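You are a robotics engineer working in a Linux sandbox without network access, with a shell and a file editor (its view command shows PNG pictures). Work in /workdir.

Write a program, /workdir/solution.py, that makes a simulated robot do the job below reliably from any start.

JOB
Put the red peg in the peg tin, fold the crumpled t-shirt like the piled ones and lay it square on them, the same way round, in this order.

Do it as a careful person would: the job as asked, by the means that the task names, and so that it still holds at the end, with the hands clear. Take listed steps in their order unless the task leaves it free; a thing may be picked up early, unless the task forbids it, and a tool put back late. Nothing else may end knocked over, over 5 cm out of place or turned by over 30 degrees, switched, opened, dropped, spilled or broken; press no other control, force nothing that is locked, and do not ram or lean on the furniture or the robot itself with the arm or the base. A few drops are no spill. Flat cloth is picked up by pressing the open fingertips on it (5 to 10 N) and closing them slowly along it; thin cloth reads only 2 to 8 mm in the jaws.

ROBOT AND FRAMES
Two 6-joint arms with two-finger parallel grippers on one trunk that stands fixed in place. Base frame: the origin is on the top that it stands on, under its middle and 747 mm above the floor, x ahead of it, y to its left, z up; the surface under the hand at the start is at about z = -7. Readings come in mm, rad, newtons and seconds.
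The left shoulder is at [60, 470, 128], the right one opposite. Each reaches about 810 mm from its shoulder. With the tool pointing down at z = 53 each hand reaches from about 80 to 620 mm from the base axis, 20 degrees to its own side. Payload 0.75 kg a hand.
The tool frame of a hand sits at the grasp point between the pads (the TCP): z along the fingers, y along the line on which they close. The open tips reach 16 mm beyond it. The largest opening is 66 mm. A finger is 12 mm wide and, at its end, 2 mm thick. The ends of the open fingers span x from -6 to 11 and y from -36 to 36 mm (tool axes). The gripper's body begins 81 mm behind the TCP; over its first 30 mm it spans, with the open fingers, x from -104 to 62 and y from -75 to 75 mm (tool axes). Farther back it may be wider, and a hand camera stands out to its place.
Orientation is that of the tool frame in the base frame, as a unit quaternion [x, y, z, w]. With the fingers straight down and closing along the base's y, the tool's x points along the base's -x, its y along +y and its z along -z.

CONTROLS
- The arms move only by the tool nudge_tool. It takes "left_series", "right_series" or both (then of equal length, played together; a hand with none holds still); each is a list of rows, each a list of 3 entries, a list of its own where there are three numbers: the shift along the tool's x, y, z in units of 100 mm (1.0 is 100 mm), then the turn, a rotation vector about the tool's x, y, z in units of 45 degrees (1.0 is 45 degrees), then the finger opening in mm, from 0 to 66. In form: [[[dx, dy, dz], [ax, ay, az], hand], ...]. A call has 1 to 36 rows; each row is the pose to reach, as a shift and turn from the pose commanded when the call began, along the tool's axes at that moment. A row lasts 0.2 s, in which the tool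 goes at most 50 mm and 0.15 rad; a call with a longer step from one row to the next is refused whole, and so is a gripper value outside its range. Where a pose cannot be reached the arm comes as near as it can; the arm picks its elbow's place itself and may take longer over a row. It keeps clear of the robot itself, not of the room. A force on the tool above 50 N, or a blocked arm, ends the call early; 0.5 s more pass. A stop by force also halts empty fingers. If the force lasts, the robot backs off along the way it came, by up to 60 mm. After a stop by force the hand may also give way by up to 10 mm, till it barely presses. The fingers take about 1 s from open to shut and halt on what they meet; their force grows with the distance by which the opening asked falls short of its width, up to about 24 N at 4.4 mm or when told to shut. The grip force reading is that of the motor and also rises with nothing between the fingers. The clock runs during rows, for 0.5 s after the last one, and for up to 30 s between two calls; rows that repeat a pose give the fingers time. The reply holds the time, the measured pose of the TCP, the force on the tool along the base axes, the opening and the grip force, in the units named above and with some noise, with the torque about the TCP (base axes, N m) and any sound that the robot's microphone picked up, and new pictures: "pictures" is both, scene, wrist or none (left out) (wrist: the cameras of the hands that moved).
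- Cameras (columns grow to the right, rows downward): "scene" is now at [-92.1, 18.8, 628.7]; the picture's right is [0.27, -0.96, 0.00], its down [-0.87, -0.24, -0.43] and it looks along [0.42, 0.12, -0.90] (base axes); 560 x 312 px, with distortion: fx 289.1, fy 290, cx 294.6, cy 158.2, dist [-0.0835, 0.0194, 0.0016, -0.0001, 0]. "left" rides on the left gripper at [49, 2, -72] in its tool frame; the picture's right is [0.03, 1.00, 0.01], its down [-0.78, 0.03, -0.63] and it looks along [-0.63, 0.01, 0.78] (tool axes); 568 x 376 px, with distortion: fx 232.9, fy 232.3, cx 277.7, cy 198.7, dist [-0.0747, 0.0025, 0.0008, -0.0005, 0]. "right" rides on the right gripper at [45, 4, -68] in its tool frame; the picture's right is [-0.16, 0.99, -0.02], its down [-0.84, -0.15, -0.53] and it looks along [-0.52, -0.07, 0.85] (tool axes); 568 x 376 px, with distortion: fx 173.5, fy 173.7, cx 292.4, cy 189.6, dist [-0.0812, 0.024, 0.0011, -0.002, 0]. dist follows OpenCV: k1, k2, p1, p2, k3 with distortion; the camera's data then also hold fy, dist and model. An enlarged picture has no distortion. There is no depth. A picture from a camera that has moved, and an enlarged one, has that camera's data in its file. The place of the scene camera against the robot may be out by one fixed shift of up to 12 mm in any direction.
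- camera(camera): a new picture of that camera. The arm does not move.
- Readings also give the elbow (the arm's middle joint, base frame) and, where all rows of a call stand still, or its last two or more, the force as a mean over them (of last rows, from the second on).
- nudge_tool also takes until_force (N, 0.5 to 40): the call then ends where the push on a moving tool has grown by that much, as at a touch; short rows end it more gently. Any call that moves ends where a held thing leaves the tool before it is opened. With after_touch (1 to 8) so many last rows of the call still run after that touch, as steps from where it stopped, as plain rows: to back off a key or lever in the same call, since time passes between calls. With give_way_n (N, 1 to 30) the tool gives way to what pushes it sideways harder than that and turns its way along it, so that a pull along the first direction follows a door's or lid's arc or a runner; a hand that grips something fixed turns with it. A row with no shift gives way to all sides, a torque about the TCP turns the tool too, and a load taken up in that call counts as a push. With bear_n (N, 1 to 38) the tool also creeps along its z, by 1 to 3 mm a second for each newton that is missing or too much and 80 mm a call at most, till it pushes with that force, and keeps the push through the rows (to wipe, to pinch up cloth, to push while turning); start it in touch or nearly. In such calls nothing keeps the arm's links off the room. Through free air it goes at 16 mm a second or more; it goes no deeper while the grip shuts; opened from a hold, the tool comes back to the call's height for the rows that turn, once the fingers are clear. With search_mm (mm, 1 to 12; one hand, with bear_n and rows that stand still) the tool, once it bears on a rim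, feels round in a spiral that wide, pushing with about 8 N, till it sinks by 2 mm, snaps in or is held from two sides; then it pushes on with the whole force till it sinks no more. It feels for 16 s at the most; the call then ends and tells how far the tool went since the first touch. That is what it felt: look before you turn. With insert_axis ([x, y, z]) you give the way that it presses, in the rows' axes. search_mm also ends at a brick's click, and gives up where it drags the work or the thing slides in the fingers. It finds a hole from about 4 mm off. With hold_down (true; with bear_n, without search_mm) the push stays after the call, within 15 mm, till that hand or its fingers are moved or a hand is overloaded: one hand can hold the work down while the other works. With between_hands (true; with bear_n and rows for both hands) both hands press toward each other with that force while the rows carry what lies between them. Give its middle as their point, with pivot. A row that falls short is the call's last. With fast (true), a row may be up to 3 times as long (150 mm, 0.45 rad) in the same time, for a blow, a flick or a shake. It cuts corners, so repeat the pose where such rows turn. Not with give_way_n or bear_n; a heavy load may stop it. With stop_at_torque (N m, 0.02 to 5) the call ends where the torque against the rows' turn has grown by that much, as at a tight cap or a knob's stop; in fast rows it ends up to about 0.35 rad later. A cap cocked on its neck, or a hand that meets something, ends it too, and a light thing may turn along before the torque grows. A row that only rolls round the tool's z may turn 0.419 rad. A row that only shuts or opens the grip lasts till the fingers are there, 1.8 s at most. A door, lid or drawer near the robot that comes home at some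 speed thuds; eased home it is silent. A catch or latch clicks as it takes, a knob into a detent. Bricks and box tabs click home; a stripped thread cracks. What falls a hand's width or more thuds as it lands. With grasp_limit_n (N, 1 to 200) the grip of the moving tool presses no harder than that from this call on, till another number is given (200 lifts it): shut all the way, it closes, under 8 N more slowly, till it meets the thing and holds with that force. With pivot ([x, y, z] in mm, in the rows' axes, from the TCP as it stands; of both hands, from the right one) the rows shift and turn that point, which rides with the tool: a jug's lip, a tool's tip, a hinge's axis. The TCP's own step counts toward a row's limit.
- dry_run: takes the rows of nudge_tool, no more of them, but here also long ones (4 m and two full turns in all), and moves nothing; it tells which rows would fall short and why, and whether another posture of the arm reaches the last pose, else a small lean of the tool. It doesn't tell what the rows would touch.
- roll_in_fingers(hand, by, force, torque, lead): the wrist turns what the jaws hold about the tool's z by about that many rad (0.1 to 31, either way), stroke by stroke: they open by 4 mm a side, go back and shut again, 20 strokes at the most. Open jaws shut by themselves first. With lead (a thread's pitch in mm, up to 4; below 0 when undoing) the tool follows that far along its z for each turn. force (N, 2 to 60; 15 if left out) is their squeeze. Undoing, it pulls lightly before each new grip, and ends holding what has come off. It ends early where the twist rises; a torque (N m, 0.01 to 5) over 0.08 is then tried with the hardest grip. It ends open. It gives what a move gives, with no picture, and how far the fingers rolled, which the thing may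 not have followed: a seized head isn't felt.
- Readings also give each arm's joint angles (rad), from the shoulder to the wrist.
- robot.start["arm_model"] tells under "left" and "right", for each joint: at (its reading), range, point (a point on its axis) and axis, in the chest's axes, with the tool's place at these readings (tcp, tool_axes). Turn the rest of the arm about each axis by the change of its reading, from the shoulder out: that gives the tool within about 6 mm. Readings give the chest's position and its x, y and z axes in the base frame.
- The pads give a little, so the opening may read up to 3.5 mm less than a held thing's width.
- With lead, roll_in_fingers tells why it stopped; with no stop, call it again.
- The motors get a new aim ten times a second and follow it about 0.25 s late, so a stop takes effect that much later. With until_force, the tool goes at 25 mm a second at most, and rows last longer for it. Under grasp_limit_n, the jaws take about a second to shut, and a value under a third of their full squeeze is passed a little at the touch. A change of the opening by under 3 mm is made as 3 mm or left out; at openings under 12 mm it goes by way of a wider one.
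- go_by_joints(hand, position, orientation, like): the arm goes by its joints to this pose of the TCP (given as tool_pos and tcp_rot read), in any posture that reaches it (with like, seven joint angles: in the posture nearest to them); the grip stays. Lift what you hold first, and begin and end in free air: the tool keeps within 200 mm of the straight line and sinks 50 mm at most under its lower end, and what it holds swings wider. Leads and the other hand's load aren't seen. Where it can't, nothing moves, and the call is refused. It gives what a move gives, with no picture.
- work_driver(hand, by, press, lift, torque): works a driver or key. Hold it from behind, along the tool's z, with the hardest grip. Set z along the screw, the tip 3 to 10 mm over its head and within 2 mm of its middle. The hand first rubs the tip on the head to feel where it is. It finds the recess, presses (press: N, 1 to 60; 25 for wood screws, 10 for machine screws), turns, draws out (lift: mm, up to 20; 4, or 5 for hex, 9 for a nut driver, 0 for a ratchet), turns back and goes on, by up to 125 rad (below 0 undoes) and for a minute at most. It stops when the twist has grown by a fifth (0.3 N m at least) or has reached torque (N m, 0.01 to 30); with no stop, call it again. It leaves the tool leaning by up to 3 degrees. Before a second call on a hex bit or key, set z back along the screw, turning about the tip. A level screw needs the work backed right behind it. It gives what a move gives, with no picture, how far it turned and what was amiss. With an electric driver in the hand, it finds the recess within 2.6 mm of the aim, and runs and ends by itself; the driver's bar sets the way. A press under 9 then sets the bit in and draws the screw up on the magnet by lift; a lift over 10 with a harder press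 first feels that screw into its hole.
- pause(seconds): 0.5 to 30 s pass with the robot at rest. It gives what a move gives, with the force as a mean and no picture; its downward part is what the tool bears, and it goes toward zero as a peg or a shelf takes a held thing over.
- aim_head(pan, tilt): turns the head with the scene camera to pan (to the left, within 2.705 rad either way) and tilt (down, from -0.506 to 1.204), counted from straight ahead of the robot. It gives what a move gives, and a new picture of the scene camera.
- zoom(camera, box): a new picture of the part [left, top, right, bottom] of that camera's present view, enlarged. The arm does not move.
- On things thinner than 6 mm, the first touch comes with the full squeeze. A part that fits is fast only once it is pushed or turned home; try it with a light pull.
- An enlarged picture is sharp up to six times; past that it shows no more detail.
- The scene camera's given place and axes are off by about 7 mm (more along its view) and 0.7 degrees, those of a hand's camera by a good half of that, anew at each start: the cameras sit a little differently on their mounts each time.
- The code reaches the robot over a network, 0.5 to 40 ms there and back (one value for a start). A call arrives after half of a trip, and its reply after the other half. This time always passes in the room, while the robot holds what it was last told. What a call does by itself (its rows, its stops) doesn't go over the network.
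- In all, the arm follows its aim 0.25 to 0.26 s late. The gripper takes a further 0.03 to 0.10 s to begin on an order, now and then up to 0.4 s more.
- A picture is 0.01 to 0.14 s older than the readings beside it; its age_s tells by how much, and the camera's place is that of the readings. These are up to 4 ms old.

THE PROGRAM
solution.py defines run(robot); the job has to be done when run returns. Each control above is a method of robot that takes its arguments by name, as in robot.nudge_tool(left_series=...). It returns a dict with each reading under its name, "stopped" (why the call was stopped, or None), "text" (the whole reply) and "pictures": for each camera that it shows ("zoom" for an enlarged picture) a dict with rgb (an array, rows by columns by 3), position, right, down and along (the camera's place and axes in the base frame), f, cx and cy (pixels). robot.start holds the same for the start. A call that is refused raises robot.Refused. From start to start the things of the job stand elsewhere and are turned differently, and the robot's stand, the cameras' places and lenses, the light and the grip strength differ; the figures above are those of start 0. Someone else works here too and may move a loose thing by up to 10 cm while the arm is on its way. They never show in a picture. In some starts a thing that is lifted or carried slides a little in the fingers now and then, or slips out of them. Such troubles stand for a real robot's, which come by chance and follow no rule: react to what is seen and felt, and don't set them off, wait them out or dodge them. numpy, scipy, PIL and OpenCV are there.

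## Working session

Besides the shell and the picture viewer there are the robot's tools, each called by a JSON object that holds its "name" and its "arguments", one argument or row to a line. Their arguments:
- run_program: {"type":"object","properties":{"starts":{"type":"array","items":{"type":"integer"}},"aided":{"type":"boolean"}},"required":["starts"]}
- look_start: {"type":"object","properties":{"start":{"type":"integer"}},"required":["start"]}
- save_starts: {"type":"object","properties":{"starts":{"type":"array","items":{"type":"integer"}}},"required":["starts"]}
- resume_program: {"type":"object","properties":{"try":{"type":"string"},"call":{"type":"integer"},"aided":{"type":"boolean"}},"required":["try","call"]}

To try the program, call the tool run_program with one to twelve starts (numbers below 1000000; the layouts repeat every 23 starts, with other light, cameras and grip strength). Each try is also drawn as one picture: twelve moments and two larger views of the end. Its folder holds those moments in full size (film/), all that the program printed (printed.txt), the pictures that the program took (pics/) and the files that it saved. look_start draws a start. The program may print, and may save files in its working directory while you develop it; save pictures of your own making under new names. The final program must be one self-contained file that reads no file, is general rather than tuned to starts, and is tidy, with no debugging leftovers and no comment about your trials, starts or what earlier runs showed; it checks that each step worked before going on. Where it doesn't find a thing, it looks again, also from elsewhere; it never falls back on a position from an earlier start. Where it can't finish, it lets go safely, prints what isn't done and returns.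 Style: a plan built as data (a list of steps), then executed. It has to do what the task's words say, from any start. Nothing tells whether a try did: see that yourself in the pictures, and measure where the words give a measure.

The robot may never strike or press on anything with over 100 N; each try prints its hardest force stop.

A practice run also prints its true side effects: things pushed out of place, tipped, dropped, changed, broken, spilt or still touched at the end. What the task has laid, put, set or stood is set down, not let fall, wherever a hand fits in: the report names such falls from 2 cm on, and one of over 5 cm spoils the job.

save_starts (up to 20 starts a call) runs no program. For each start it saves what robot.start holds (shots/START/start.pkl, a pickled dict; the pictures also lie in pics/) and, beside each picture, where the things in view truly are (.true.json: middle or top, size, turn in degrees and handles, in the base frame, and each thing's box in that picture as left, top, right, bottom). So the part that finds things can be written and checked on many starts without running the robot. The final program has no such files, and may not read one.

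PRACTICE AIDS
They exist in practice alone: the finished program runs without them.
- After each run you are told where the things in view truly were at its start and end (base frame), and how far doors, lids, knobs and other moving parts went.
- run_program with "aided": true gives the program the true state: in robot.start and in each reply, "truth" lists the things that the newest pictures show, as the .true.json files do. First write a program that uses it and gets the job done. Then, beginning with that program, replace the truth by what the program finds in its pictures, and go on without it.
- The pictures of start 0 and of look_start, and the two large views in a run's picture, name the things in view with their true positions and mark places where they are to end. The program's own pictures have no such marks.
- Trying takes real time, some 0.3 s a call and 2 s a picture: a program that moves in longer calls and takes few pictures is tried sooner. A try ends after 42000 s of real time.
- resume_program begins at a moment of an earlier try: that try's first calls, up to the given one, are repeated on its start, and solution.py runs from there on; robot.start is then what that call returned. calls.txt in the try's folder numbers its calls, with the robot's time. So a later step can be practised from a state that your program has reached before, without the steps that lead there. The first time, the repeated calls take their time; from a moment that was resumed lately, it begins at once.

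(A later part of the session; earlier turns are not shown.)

```bash
cd /workdir; ls; wc -l src/*.py dev/*.py
```

```text
__pycache__
aims
dev
mk.sh
mk0.sh
mont.py
pics
queue
runs
shots
solution.py
src
start0
tmp
    8 src/00_head.py
  184 src/10_motion.py
  106 src/20_camera.py
  138 src/30_things.py
  205 src/40_job.py
   95 src/50_spread.py
  200 src/60_fold.py
   60 dev/dbg.py
  111 dev/dbg0.py
   13 dev/e1.py
   23 dev/e10.py
   30 dev/e11.py
   23 dev/e12.py
    5 dev/e2.py
   13 dev/e3.py
   27 dev/e4.py
   20 dev/e5.py
   14 dev/e6.py
   14 dev/e7.py
   22 dev/e8.py
   18 dev/e9.py
   17 dev/f1.py
    2 dev/f2.py
  129 dev/lib0.py
 1477 total
```

```bash
cd /workdir; cat src/00_head.py src/10_motion.py src/20_camera.py
```

```text
"""Put the red peg in its tin, fold the crumpled t-shirt and lay it on the pile."""

from collections import namedtuple

import cv2
import numpy as np
from scipy.optimize import least_squares
from scipy.spatial.transform import Rotation


# ---------------------------------------------------------------- geometry

HANDS = ("left", "right")
SIDE = {"left": 1.0, "right": -1.0}
UP = np.array([0.0, 0.0, 1.0])
FINGERS_DOWN = Rotation.from_quat([0, 1, 0, 0])
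TIP = 16.0  # from the TCP to the fingertips
WIDE = 66.0  # largest opening
ROW_S = 0.2
SPRING_LEVER = 540.0  # at this distance from the shoulder the arm gives 1 mm to a newton


class Trouble(Exception):
    """A step did not work."""


def vec(*values):
    return np.array(values, float)


def unit(v):
    v = np.asarray(v, float)
    return v / max(np.linalg.norm(v), 1e-9)


def at(xy, z):
    return vec(xy[0], xy[1], z)


def heading(v):
    return np.degrees(np.arctan2(v[1], v[0]))


def direction(degrees):
    return vec(np.cos(np.radians(degrees)), np.sin(np.radians(degrees)))


def wrap(degrees, period=360.0):
    return (degrees + period / 2) % period - period / 2


def turn(yaw):
    return Rotation.from_euler("z", yaw, degrees=True)


def pointing(yaw, lean=0.0, toward=None):
    """Fingers down, closing across the heading `yaw`, with the tips leaned to the heading `toward`."""
    d = direction(yaw if toward is None else toward)
    tilt = Rotation.from_rotvec(np.radians(lean) * vec(d[1], -d[0], 0))
    return tilt * turn(yaw) * FINGERS_DOWN


# ---------------------------------------------------------------- arms

Way = namedtuple("Way", "tip rot opening", defaults=(None, None, None))
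Posture = namedtuple("Posture", "stretch roll bend spin")


class Arms:
    """Moves the fingertips through poses given in the base frame."""

    def __init__(self, robot):
        self.robot = robot
        self.reading = robot.start
        self.shoulder, self.links, self.aim = {}, {}, {}
        self.offset = {hand: np.zeros(3) for hand in HANDS}
        for hand in HANDS:
            model = robot.start["arm_model"][hand]
            chain = np.array([model["point"][i] for i in (1, 3, 5)] + [model["tcp"]])
            self.shoulder[hand] = chain[0] + robot.start["chest position"]
            self.links[hand] = np.linalg.norm(np.diff(chain, axis=0), axis=1)
            self.aim[hand] = Way(self.tip(hand), self.rot(hand), min(self.opening(hand), WIDE))

    def rot(self, hand):
        return Rotation.from_quat(self.reading[hand + "_tcp_rot"])

    def tip(self, hand):
        return self.reading[hand + "_tool_pos"] + TIP * self.rot(hand).apply(UP) + self.offset[hand]

    def correct(self, hand, shift):
        """Take note that the fingertips lie this far from where they are read."""
        self.offset[hand] = self.offset[hand] + shift
        self.aim[hand] = self.aim[hand]._replace(tip=self.aim[hand].tip + shift)

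    def opening(self, hand):
        return self.reading[hand + "_opening"]

    def bearing(self, hand, point):
        """Heading from the shoulder to a point."""
        return heading(np.asarray(point[:2]) - self.shoulder[hand][:2])

    def posture(self, hand, tip, rot):
        """Stretch of the arm (1 is straight) and its wrist angles in a pose, elbow up."""
        upper, fore, palm = self.links[hand]
        _, across, along = rot.as_matrix().T
        wrist = tip - (palm + TIP) * along - self.shoulder[hand]
        span = np.linalg.norm(wrist)
        out = unit(at(wrist, 0))
        hinge = np.cross(UP, out)
        rise = np.arcsin(wrist[2] / span) + np.arccos(
            np.clip((upper**2 + span**2 - fore**2) / (2 * upper * span), -1, 1))
        forearm = unit(wrist - upper * (np.cos(rise) * out + np.sin(rise) * UP))
        axis = unit(np.cross(forearm, along))
        return Posture(span / (upper + fore),
                       np.arctan2(np.cross(hinge, axis) @ forearm, hinge @ axis),
                       np.arccos(np.clip(forearm @ along, -1, 1)),
                       np.arctan2(np.cross(axis, across) @ along, axis @ across))

    def reaches(self, hand, tip, rot):
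        p = self.posture(hand, tip, rot)
        return p.stretch < 0.965 and abs(p.roll) < 2.4 and 0.3 < p.bend < 2.05 and abs(p.spin) < 2.8

    def leaning(self, hand, tip, yaw=None, least=0.0):
        """The pose with the smallest lean away from the shoulder that reaches `tip`."""
        tip = np.asarray(tip, float)
        toward = self.bearing(hand, tip)
        for lean in np.arange(least, 100, 2.0):
            rot = pointing(toward if yaw is None else yaw, lean, toward)
            if self.reaches(hand, tip, rot):
                return Way(tip, rot)
        raise Trouble(f"the {hand} hand cannot reach {np.round(tip)}")

    def move(self, ways, speed=220.0, **options):
        """Go through waypoints ({hand: Way or list of Ways}); unset fields stay as they are."""
        ways = {h: w if isinstance(w, list) else [w] for h, w in ways.items()}
        now = {h: self.aim[h] for h in ways}
        rows = []
        for leg in zip(*ways.values()):
            goal = {h: Way(*(old if new is None else new for old, new in zip(now[h], w)))
                    for h, w in zip(ways, leg)}
            shift = {h: goal[h].tip - now[h].tip for h in ways}
            twist = {h: (goal[h].rot * now[h].rot.inv()).as_rotvec() for h in ways}
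            count = max(1, *(int(np.ceil(max(np.linalg.norm(shift[h]) / (speed * ROW_S),
                                             np.linalg.norm(twist[h]) / 0.145))) for h in ways))
            rows += [{h: Way(now[h].tip + part * shift[h],
                             Rotation.from_rotvec(part * twist[h]) * now[h].rot, goal[h].opening)
                      for h in ways} for part in np.arange(1, count + 1) / count]
            now = rows[-1]
        for first in range(0, len(rows), 36):
            if not self.play(rows[first:first + 36], **options):
                return False
        return True

    def play(self, rows, **options):
        """One call of nudge_tool; True if it ran to its end."""
        series = {}
        for hand in rows[0]:
            back = self.aim[hand].rot.inv()
            series[hand + "_series"] = [
                [((back.apply(w.tip - self.aim[hand].tip - TIP * w.rot.apply(UP)) + TIP * UP) / 100).tolist(),
                 ((back * w.rot).as_rotvec() / (np.pi / 4)).tolist(), float(w.opening)]
                for w in (row[hand] for row in rows)]
        self.reading = self.robot.nudge_tool(**series, **options)
        text = self.reading["text"]
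        whole = not self.reading["stopped"] and "out of reach" not in text
        for hand, last in rows[-1].items():
            if whole:
                self.aim[hand] = last
            elif "on the row's line" in text:
                start = self.aim[hand].tip
                line = unit(last.tip - start)
                self.aim[hand] = last._replace(tip=start + line * ((self.tip(hand) - start) @ line))
            else:
                self.aim[hand] = Way(self.tip(hand), self.rot(hand), last.opening)
        return whole

    def grip(self, hands, opening):
        self.move({h: Way(opening=opening) for h in hands})

    def lag(self, hand):
        """How far the fingertips rest from where they were sent."""
        return self.tip(hand) - self.aim[hand].tip

    def bear(self, hand, rows=7, slide=np.zeros(3), force=5.0):
        """Creep down until the hand presses with this force, sliding on the way if asked."""
        start = self.aim[hand]
        self.play([{hand: start._replace(tip=start.tip + slide * (i + 1) / rows)} for i in range(rows)],
                  bear_n=force, insert_axis=start.rot.inv().apply(-UP).tolist())
        lever = np.linalg.norm((self.tip(hand) - self.shoulder[hand])[:2])
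        sunk = self.reading[hand + "_contact_force"][2] * (lever / SPRING_LEVER) ** 2
        self.aim[hand] = self.aim[hand]._replace(tip=at(self.aim[hand].tip, self.tip(hand)[2] - sunk))


# ---------------------------------------------------------------- cameras

class Picture:
    """A picture with its camera; `error` shifts (mm) and turns (rad) the camera in its own axes."""

    def __init__(self, data, error=np.zeros(6)):
        self.data, self.rgb = data, data["rgb"]
        axes = np.array([data["right"], data["down"], data["along"]], float).T
        self.position = data["position"] + axes @ error[:3]
        self.axes = axes @ Rotation.from_rotvec(error[3:6]).as_matrix()
        self.focal = vec(data["f"], data.get("fy", data["f"]))
        self.centre = vec(data["cx"], data["cy"])
        self.radial = data.get("dist", (0, 0))[:2]

    def bulge(self, flat):
        r2 = np.minimum((flat**2).sum(-1, keepdims=True), 5.0)
        return 1 + self.radial[0] * r2 + self.radial[1] * r2**2

    def project(self, points):
        local = (points - self.position) @ self.axes
        flat = local[..., :2] / np.maximum(local[..., 2:], 1.0)
        return self.centre + self.focal * flat * self.bulge(flat)

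    def ray(self, pixels):
        flat = seen = (pixels - self.centre) / self.focal
        for _ in range(8):
            flat = seen / self.bulge(flat)
        return flat @ self.axes[:, :2].T + self.axes[:, 2]

    def on_level(self, pixels, z):
        """Where (x, y) the rays of these pixels meet the level `z`."""
        ray = self.ray(pixels)
        return self.position[:2] + ray[..., :2] * (z - self.position[2]) / np.minimum(ray[..., 2:], -1e-3)


def find_fingertips(picture, tip, rot):
    """The pixel where the dark wedge of the shut fingers ends, and how well it fits (0 to 1)."""
    _, across, along = rot.as_matrix().T

    def wedge(length, margin=0):
        half = 1.5 + 0.48 * length
        outline = tip + np.array([1.5 * across, half * across - length * along,
                                  -half * across - length * along, -1.5 * across])
        pixels = picture.project(outline) - picture.project(tip) + 100
        mask = cv2.fillPoly(np.zeros((201, 201), np.uint8), [np.round(pixels * 16).astype(np.int32)], 1, shift=4)
        return cv2.dilate(mask, disc(margin)) > 0

    red = channels(picture)[0]
    dark, light = np.percentile(red, (4, 70))
    finger = np.clip(2 * (light - red) / max(light - dark, 0.1) - 0.5, 0, 1)
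    inner, ring = wedge(28), wedge(22, 12) & ~wedge(60)
    _, fit, _, pixel = cv2.minMaxLoc(cv2.filter2D(finger, -1, inner / inner.sum() - ring / ring.sum()))
    return vec(*pixel), fit


def channels(picture):
    """Logarithms of red, green and blue, whose differences do not change with the light."""
    return cv2.split(np.log(cv2.GaussianBlur(picture.rgb.astype(np.float32), (0, 0), 0.8) + 8))


def disc(radius):
    return cv2.getStructuringElement(cv2.MORPH_ELLIPSE, (2 * radius + 1,) * 2)


def patches(mask):
    """Outer outlines (column, row) of the patches of a mask, largest first."""
    found = cv2.findContours(mask.astype(np.uint8), cv2.RETR_EXTERNAL, cv2.CHAIN_APPROX_NONE)[0]
    return [c[:, 0] for c in sorted(found, key=cv2.contourArea, reverse=True)]


def filled(shape, outlines):
    return cv2.fillPoly(np.zeros(shape, np.uint8), outlines, 1)


def area(outline):
    return cv2.contourArea(outline.astype(np.float32))


def depth_in(outline, point):
    """How far a point lies inside an outline; below 0 outside."""
    return cv2.pointPolygonTest(outline.astype(np.float32), (float(point[0]), float(point[1])), True)


class Box(namedtuple("Box", "centre yaw length width", defaults=(0.0, 0.0))):
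    """A rectangle on the table; its own axes run along `yaw` and to the left of it."""

    @classmethod
    def around(cls, outline):
        centre, (a, b), angle = cv2.minAreaRect(outline.astype(np.float32))
        return cls(vec(*centre), wrap(angle if a >= b else angle + 90, 180), max(a, b), min(a, b))

    @property
    def axes(self):
        return np.array([direction(self.yaw), direction(self.yaw + 90)])

    @property
    def outline(self):
        return self.centre + vec((1, 1), (-1, 1), (-1, -1), (1, -1)) * (self.length / 2, self.width / 2) @ self.axes

    def point(self, along, across):
        return self.centre + vec(along, across) @ self.axes

    def local(self, points):
        return (points - self.centre) @ self.axes.T
```

```bash
cd /workdir; cat src/30_things.py src/40_job.py
```

```text
# ---------------------------------------------------------------- things on the table

GRID = 1.5  # mm to a cell of the view from above
TIN_HEIGHT, PILE_HEIGHT, BASKET_HEIGHT, PEG_HEIGHT = 34.0, 41.0, 74.0, 16.0


class View:
    """A region ((x, y) low and high) of the table as one picture shows it."""

    def __init__(self, picture, region, table):
        self.picture, self.table, self.low = picture, table, vec(*region[0])
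        self.xy = np.dstack(np.meshgrid(*(np.arange(a, b, GRID) for a, b in zip(*region)), indexing="ij"))
        self.red, self.green, self.blue = channels(picture)
        rows, columns = self.red.shape
        seen = picture.on_level(np.dstack(np.meshgrid(np.arange(columns), np.arange(rows))), table)
        self.within = ((seen > region[0]) & (seen < region[1])).all(-1)

    def above(self, image, height):
        """An image of the picture's size, seen from above as if it all lay at this height."""
        points = np.dstack([self.xy, np.full(self.xy.shape[:2], self.table + height)])
        return cv2.remap(image.astype(np.float32), self.picture.project(points).astype(np.float32),
                         None, cv2.INTER_LINEAR)

    def footprints(self, mask, *heights):
        """Outlines (x, y) of the masked things, whose sides are upright between these heights."""
        cells = np.all([self.above(mask, height) > 0.5 for height in heights], axis=0)
        return [self.low + GRID * patch[:, ::-1] for patch in patches(cells)]

    def standing_out(self, tint, by):
        """Convex patches that have this much more of a tint than the table."""
        mask = self.within & (tint > np.median(tint[self.within]) + by)
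        gap = disc(int(np.ceil(self.picture.focal[0] / 160)))
        mask = cv2.morphologyEx(mask.astype(np.uint8), cv2.MORPH_CLOSE, gap)
        return filled(mask.shape, [cv2.convexHull(patch) for patch in patches(mask)])

    def patch_like(self, tint, size, *heights):
        """Outline of the most tinted patch of about this length and width, or None."""
        def misfit(outline):
            return np.linalg.norm(vec(*Box.around(outline)[2:]) - size)

        found = [outline for by in (1.2, 0.9, 0.7, 0.55, 0.42, 0.3, 0.22, 0.15)
                 for outline in self.footprints(self.standing_out(tint, by), *heights)[:3]]
        found = [outline for outline in found if misfit(outline) < 0.22 * size[0]]
        return min((o for o in found if depth_in(o, found[0].mean(0)) > 0), key=misfit, default=None)

    def cloth(self):
        """Pixels of the green shirts, with their prints."""
        tint = self.green - self.red
        sure = tint[self.within & (tint > 0.22)]
        limit = max(np.median(sure) - 0.25, 0.08) if sure.size else np.inf
        mask = (tint > limit) & (self.green - self.blue > 0.04)
        return filled(mask.shape, patches(cv2.morphologyEx(mask.astype(np.uint8), cv2.MORPH_OPEN, disc(1))))


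def find_peg(view):
    outline = view.patch_like(view.red - 1.4 * view.green + 0.4 * view.blue, (76, 22), 0.6 * PEG_HEIGHT)
    if outline is None:
        return None
    spread = cv2.moments(outline.astype(np.float32))
    return Box.around(outline)._replace(yaw=heading(vec(spread["mu20"] - spread["mu02"], 2 * spread["mu11"])) / 2)


def find_tin(view):
    outline = view.patch_like(1.6 * view.green - view.blue, (141, 76), 0, TIN_HEIGHT + 1)
    return None if outline is None else Box.around(outline)


def free_place_in(view, tin):
    """A place in the tin, away from the blue pegs that lie there already."""
    local = tin.local(view.xy)
    inside = (np.abs(local) < vec(tin.length, tin.width) / 2).all(-1)
    taken = inside & (view.above(view.blue - view.red, PEG_HEIGHT) > 0.1)
    return tin.point(*(-np.clip(local[taken].mean(0), (-14, -6), (14, 6)))) if taken.any() else tin.centre


def find_basket(view):
    outlines = view.footprints(view.standing_out(view.blue - view.cloth(), 0.45), BASKET_HEIGHT)
    return outlines[0] if outlines else None


def find_pile(view):
    for outline in view.footprints(view.cloth(), 8, PILE_HEIGHT - 6):
        box = Box.around(outline)
        if 190 < box.length < 290 and 150 < box.width < 240 and area(outline) > 0.85 * box.length * box.width:
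            return box
    return None


def loose_cloth(view, pile, *heights):
    """Outlines of the cloth that is not the pile."""
    mask = view.cloth()
    grown = pile._replace(length=pile.length + 22, width=pile.width + 18).outline
    corners = view.picture.project(np.array([at(xy, view.table + z) for xy in grown for z in (5, PILE_HEIGHT)]))
    cv2.fillPoly(mask, [cv2.convexHull(corners.astype(np.int32))], 0)
    return [outline for outline in view.footprints(mask, *heights) if area(outline) > 500]


def extent(points, start, end, share=50):
    """How far points (place, reach) typically reach between two places; nan where there are none."""
    slices = [points[(points[:, 0] >= a) & (points[:, 0] < a + 5), 1] for a in np.arange(start, end, 5)]
    reaches = [s.max() for s in slices if s.size]
    return np.percentile(reaches, share) if reaches else np.nan


class Shape:
    """Cloth in the axes of a frame: u from the collar toward the hem, v to the left."""

    def __init__(self, outlines, frame):
        self.points = frame.local(np.vstack(outlines))

    def side(self, hand, start, end, share=50):
        """How far the cloth reaches to one side between two values of u."""
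        return extent(self.points * (1, SIDE[hand]), start, end, share)

    def end(self, way, start, end, share=50):
        """The u of the far (way 1) or near (way -1) end between two values of v."""
        return way * extent(self.points[:, ::-1] * (1, way), min(start, end), max(start, end), share)


def tips_of(outline, reach=45.0):
    """Corners that stick out of an outline, as (point, outward direction, angle in degrees)."""
    way = np.r_[0, np.cumsum(np.linalg.norm(np.diff(outline, axis=0), axis=1))]
    line = np.column_stack([np.interp(np.arange(0, way[-1], 2.0), way, c) for c in outline.T])
    span = int(reach / 2)
    before, after = np.roll(line, span, axis=0) - line, np.roll(line, -span, axis=0) - line
    angle = np.abs(wrap(heading(before.T) - heading(after.T)))
    tips = []
    for i in np.argsort(angle):
        inward = unit(before[i] + after[i])
        if (angle[i] < 130 and depth_in(outline, line[i] + 10 * inward) > 0
                and all(np.linalg.norm(line[i] - tip.point) > 0.8 * reach for tip in tips)):
            tips.append(Tip(line[i], -inward, angle[i]))
    return tips


Tip = namedtuple("Tip", "point outward angle")


# ---------------------------------------------------------------- looking and handling

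HEAD = (0.0, 1.19)  # pan and tilt that show the whole table
OTHER_HEADS = ((0.5, 1.1), (-0.5, 1.1), (0.0, 0.9))
TABLE = ((-140, -380), (590, 380))
PEG_REGION = ((20, -380), (520, 240))
BASKET_REGION = ((150, 150), (590, 650))
SIGHTINGS = {"left": ((500, 170), (380, 60), (230, -15), (210, 190)),
             "right": ((500, -200), (360, -60), (230, 15), (150, -230))}
BARE_SPOTS = ((450, 150), (500, 200), (400, 50), (320, -20), (370, 230))


class Job:
    """What the robot knows of the room, and the moves that the steps share."""

    def __init__(self, robot):
        self.robot, self.arms = robot, Arms(robot)
        self.camera_error = np.zeros(6)
        self.head = self.overview = None
        self.table = -5.0
        self.tin = self.pile = self.basket = self.lane = self.shirt = None

    def turn_head(self, head):
        if head != self.head:
            self.head = head
            self.overview = self.robot.aim_head(pan=head[0], tilt=head[1])["pictures"]["scene"]

    def picture_of(self, points):
        """An enlarged picture that takes in these points."""
        pixels = Picture(self.overview, self.camera_error).project(np.array(points, float))
        low, high, whole = pixels.min(0), pixels.max(0), vec(*self.overview["rgb"].shape[1::-1])
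        size = whole * np.clip(((high - low) / whole).max(), 1 / 6, 0.99)
        corner = np.clip((low + high - size) / 2, 0, whole - size - 0.01)
        zoom = self.robot.zoom(camera="scene", box=np.r_[corner, corner + size].tolist())
        return Picture(zoom["pictures"]["zoom"], self.camera_error)

    def view(self, region, head=HEAD):
        self.turn_head(head)
        xs, ys = zip(*region)
        return View(self.picture_of([(x, y, self.table + 10) for x in xs for y in ys]), region, self.table)

    def seek(self, name, find, region):
        """Find a thing in a region; failing that, look again with the hands away and the head turned."""
        thing = find(self.view(region))
        for head in (HEAD,) + OTHER_HEADS:
            if thing is None:
                self.park()
                thing = find(self.view(TABLE, head))
        if thing is None:
            raise Trouble(f"cannot see {name}")
        return thing

    def above(self, xy, height):
        return at(xy, self.table + height)

    def park(self, hands=HANDS):
        """Raise the hands and take them to the sides, out of the view."""
        arms = self.arms
        arms.move({h: [arms.leaning(h, at(arms.aim[h].tip, max(arms.aim[h].tip[2], 150))),
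                       arms.leaning(h, (300, SIDE[h] * 440, 190))] for h in hands})

    def hover(self, ways, height, clearance=60.0):
        """Bring the fingertips down to `height` over the given poses, making up for the arms' lag."""
        arms = self.arms
        if not arms.move({h: [w._replace(tip=w.tip + (height + clearance) * UP), Way(w.tip + (height + 10) * UP)]
                          for h, w in ways.items()}):
            raise Trouble("a hand did not get to its place")
        arms.move({h: Way(w.tip + height * UP - arms.lag(h)) for h, w in ways.items()})

    def lower(self, hand, height):
        """Sink gently to this height over the table, or until something is met; gives the height reached."""
        arms = self.arms
        for _ in range(2):
            left = arms.tip(hand)[2] - self.table - height
            if left > 1.5:
                arms.move({hand: Way(arms.aim[hand].tip - left * UP)}, speed=25, until_force=6)
        return arms.tip(hand)[2] - self.table

    def pinch(self, ways):
        """Press the open fingertips on the cloth at these poses and shut them."""
        self.hover(ways, 10)
        for hand in ways:
            self.arms.bear(hand)
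        self.arms.grip(ways, 0)
        self.check_hold(ways)

    def check_hold(self, hands, least=0.6):
        for hand in hands:
            if self.arms.opening(hand) < least:
                raise Trouble(f"the {hand} hand has no hold")

    def carry(self, ways, **options):
        """Move with something in the hands and check that it is still there."""
        arrived = self.arms.move(ways, **options)
        self.check_hold(ways)
        if not arrived:
            raise Trouble("a move was cut short")


def around(xy, reach):
    return xy - reach, xy + reach


# ---------------------------------------------------------------- steps: getting ready

def calibrate(job):
    """Sight the shut fingertips to learn how far camera and arms are out, then feel for the table."""
    arms, sights = job.arms, []
    job.turn_head(HEAD)
    arms.grip(HANDS, 0)
    job.park()
    for hand, spots in SIGHTINGS.items():
        for i, spot in enumerate(spots):
            sight = at(spot, 120) - job.overview["position"]
            slant = np.degrees(np.arccos(-unit(sight)[2]))
            rot = pointing(heading(sight) - SIDE[hand] * 20 * (i % 2), max(54 - slant, 0), heading(sight) + 180)
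            arms.move({hand: Way(at(spot, 120), rot)})
            tip = arms.tip(hand)
            picture = job.picture_of([tip + (x, y, 0) for x in (-55, 55) for y in (-55, 55)])
            pixel, fit = find_fingertips(picture, tip, arms.rot(hand))
            if fit > 0.5:
                sights.append((HANDS.index(hand), tip, picture.data, pixel))
        job.park([hand])

    def misses(x):
        return np.array([Picture(data, x[:6]).on_level(pixel, tip[2]) - tip[:2] - x[6:].reshape(2, 2)[k]
                         for k, tip, data, pixel in sights]).reshape(-1, 2)

    usual = vec(9, 9, 11, 0.012, 0.012, 0.012, 4, 2, 4, 2)
    error = least_squares(lambda x: np.r_[misses(x).ravel() / 2, x / usual], 0 * usual, x_scale=usual, loss="soft_l1").x
    if (np.linalg.norm(misses(error), axis=1) < 6).sum() < 5:
        raise Trouble("the fingertips were not seen clearly")
    job.camera_error = error[:6]
    for hand, shift in zip(HANDS, error[6:].reshape(2, 2)):
        arms.correct(hand, at(shift, 0))

    view = job.view(TABLE)
    things = view.footprints(view.cloth(), 0) + [box.outline for box in (find_peg(view), find_tin(view)) if box]
    job.basket = find_basket(job.view(BASKET_REGION))
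    things += [job.basket] if job.basket is not None else []
    spot = min(BARE_SPOTS, key=lambda xy: max((depth_in(thing, xy) for thing in things), default=0))
    job.hover({"left": Way(job.above(spot, 0), pointing(arms.bearing("left", spot)))}, 20, 110)
    arms.bear("left", rows=16)
    if abs(arms.tip("left")[2] - job.table) > 17:
        raise Trouble("the table was not felt where it should be")
    job.table = arms.tip("left")[2]
    job.park(["left"])


# ---------------------------------------------------------------- steps: the peg

def peg_holds(job, peg, place):
    """A hand and its orientations to take the peg, to carry it and to lay it lengthwise in the tin."""
    tilts = sorted(((lean, cant) for lean in range(0, 41, 5) for cant in range(-20, 21, 5)),
                   key=lambda tilt: tilt[0] + 3 * abs(tilt[1]))
    for lean, cant in tilts:
        for hand in ("right", "left"):
            def rots(xy, axis):
                yaws = sorted((axis, axis + 180), key=lambda yaw: abs(wrap(yaw - job.arms.bearing(hand, xy) / 2)))
                poses = [turn(yaw) * Rotation.from_euler("x", cant, degrees=True) * pointing(0, lean) for yaw in yaws]
                return [rot for rot in poses if all(job.arms.reaches(hand, job.above(xy, z), rot) for z in (0, 150))]

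            take, lay = rots(peg.centre, peg.yaw), rots(place, job.tin.yaw)
            if take and lay:
                return hand, take[0], rots(place, job.arms.bearing(hand, place))[0], lay[0]
    raise Trouble("the red peg is out of reach")


def stow_peg(job):
    """Set the red peg down in the tin."""
    arms = job.arms
    if peg_is_stowed(job):
        return
    peg = job.seek("the red peg", find_peg, PEG_REGION)
    hand, take, bring, lay = peg_holds(job, peg, job.tin.centre)
    arms.move({hand: Way(job.above(peg.centre, 150), take, 46)})
    again = find_peg(job.view(around(peg.centre, 150)))
    if again and np.linalg.norm(again.centre - peg.centre) > 20:
        raise Trouble("the red peg has moved")
    job.hover({hand: Way(job.above(peg.centre, 0))}, 24, 20)
    if job.lower(hand, 3) > PEG_HEIGHT - 4:
        raise Trouble("the fingers came down on something")
    arms.grip([hand], 0)
    job.check_hold([hand], 8)
    grasp_height = arms.tip(hand)[2] - job.table
    job.carry({hand: [Way(job.above(peg.centre, 110)), Way(job.above(job.tin.centre, 150), bring), Way(rot=lay)]})

    view = job.view(around(job.tin.centre, 170))
    job.tin = find_tin(view) or job.tin
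    place = job.above(free_place_in(view, job.tin), grasp_height)
    job.hover({hand: Way(place)}, TIN_HEIGHT + 8, 30)
    job.lower(hand, grasp_height + 5)
    arms.grip([hand], arms.opening(hand) + 10)
    arms.move({hand: Way(arms.aim[hand].tip + 80 * UP)})
    job.park([hand])
    if not peg_is_stowed(job):
        raise Trouble("the red peg is not in the tin")


def peg_is_stowed(job):
    job.tin = job.seek("the peg tin", find_tin, PEG_REGION)
    peg = find_peg(job.view(around(job.tin.centre, 110)))
    return peg is not None and depth_in(job.tin.outline, peg.centre) > 8
```

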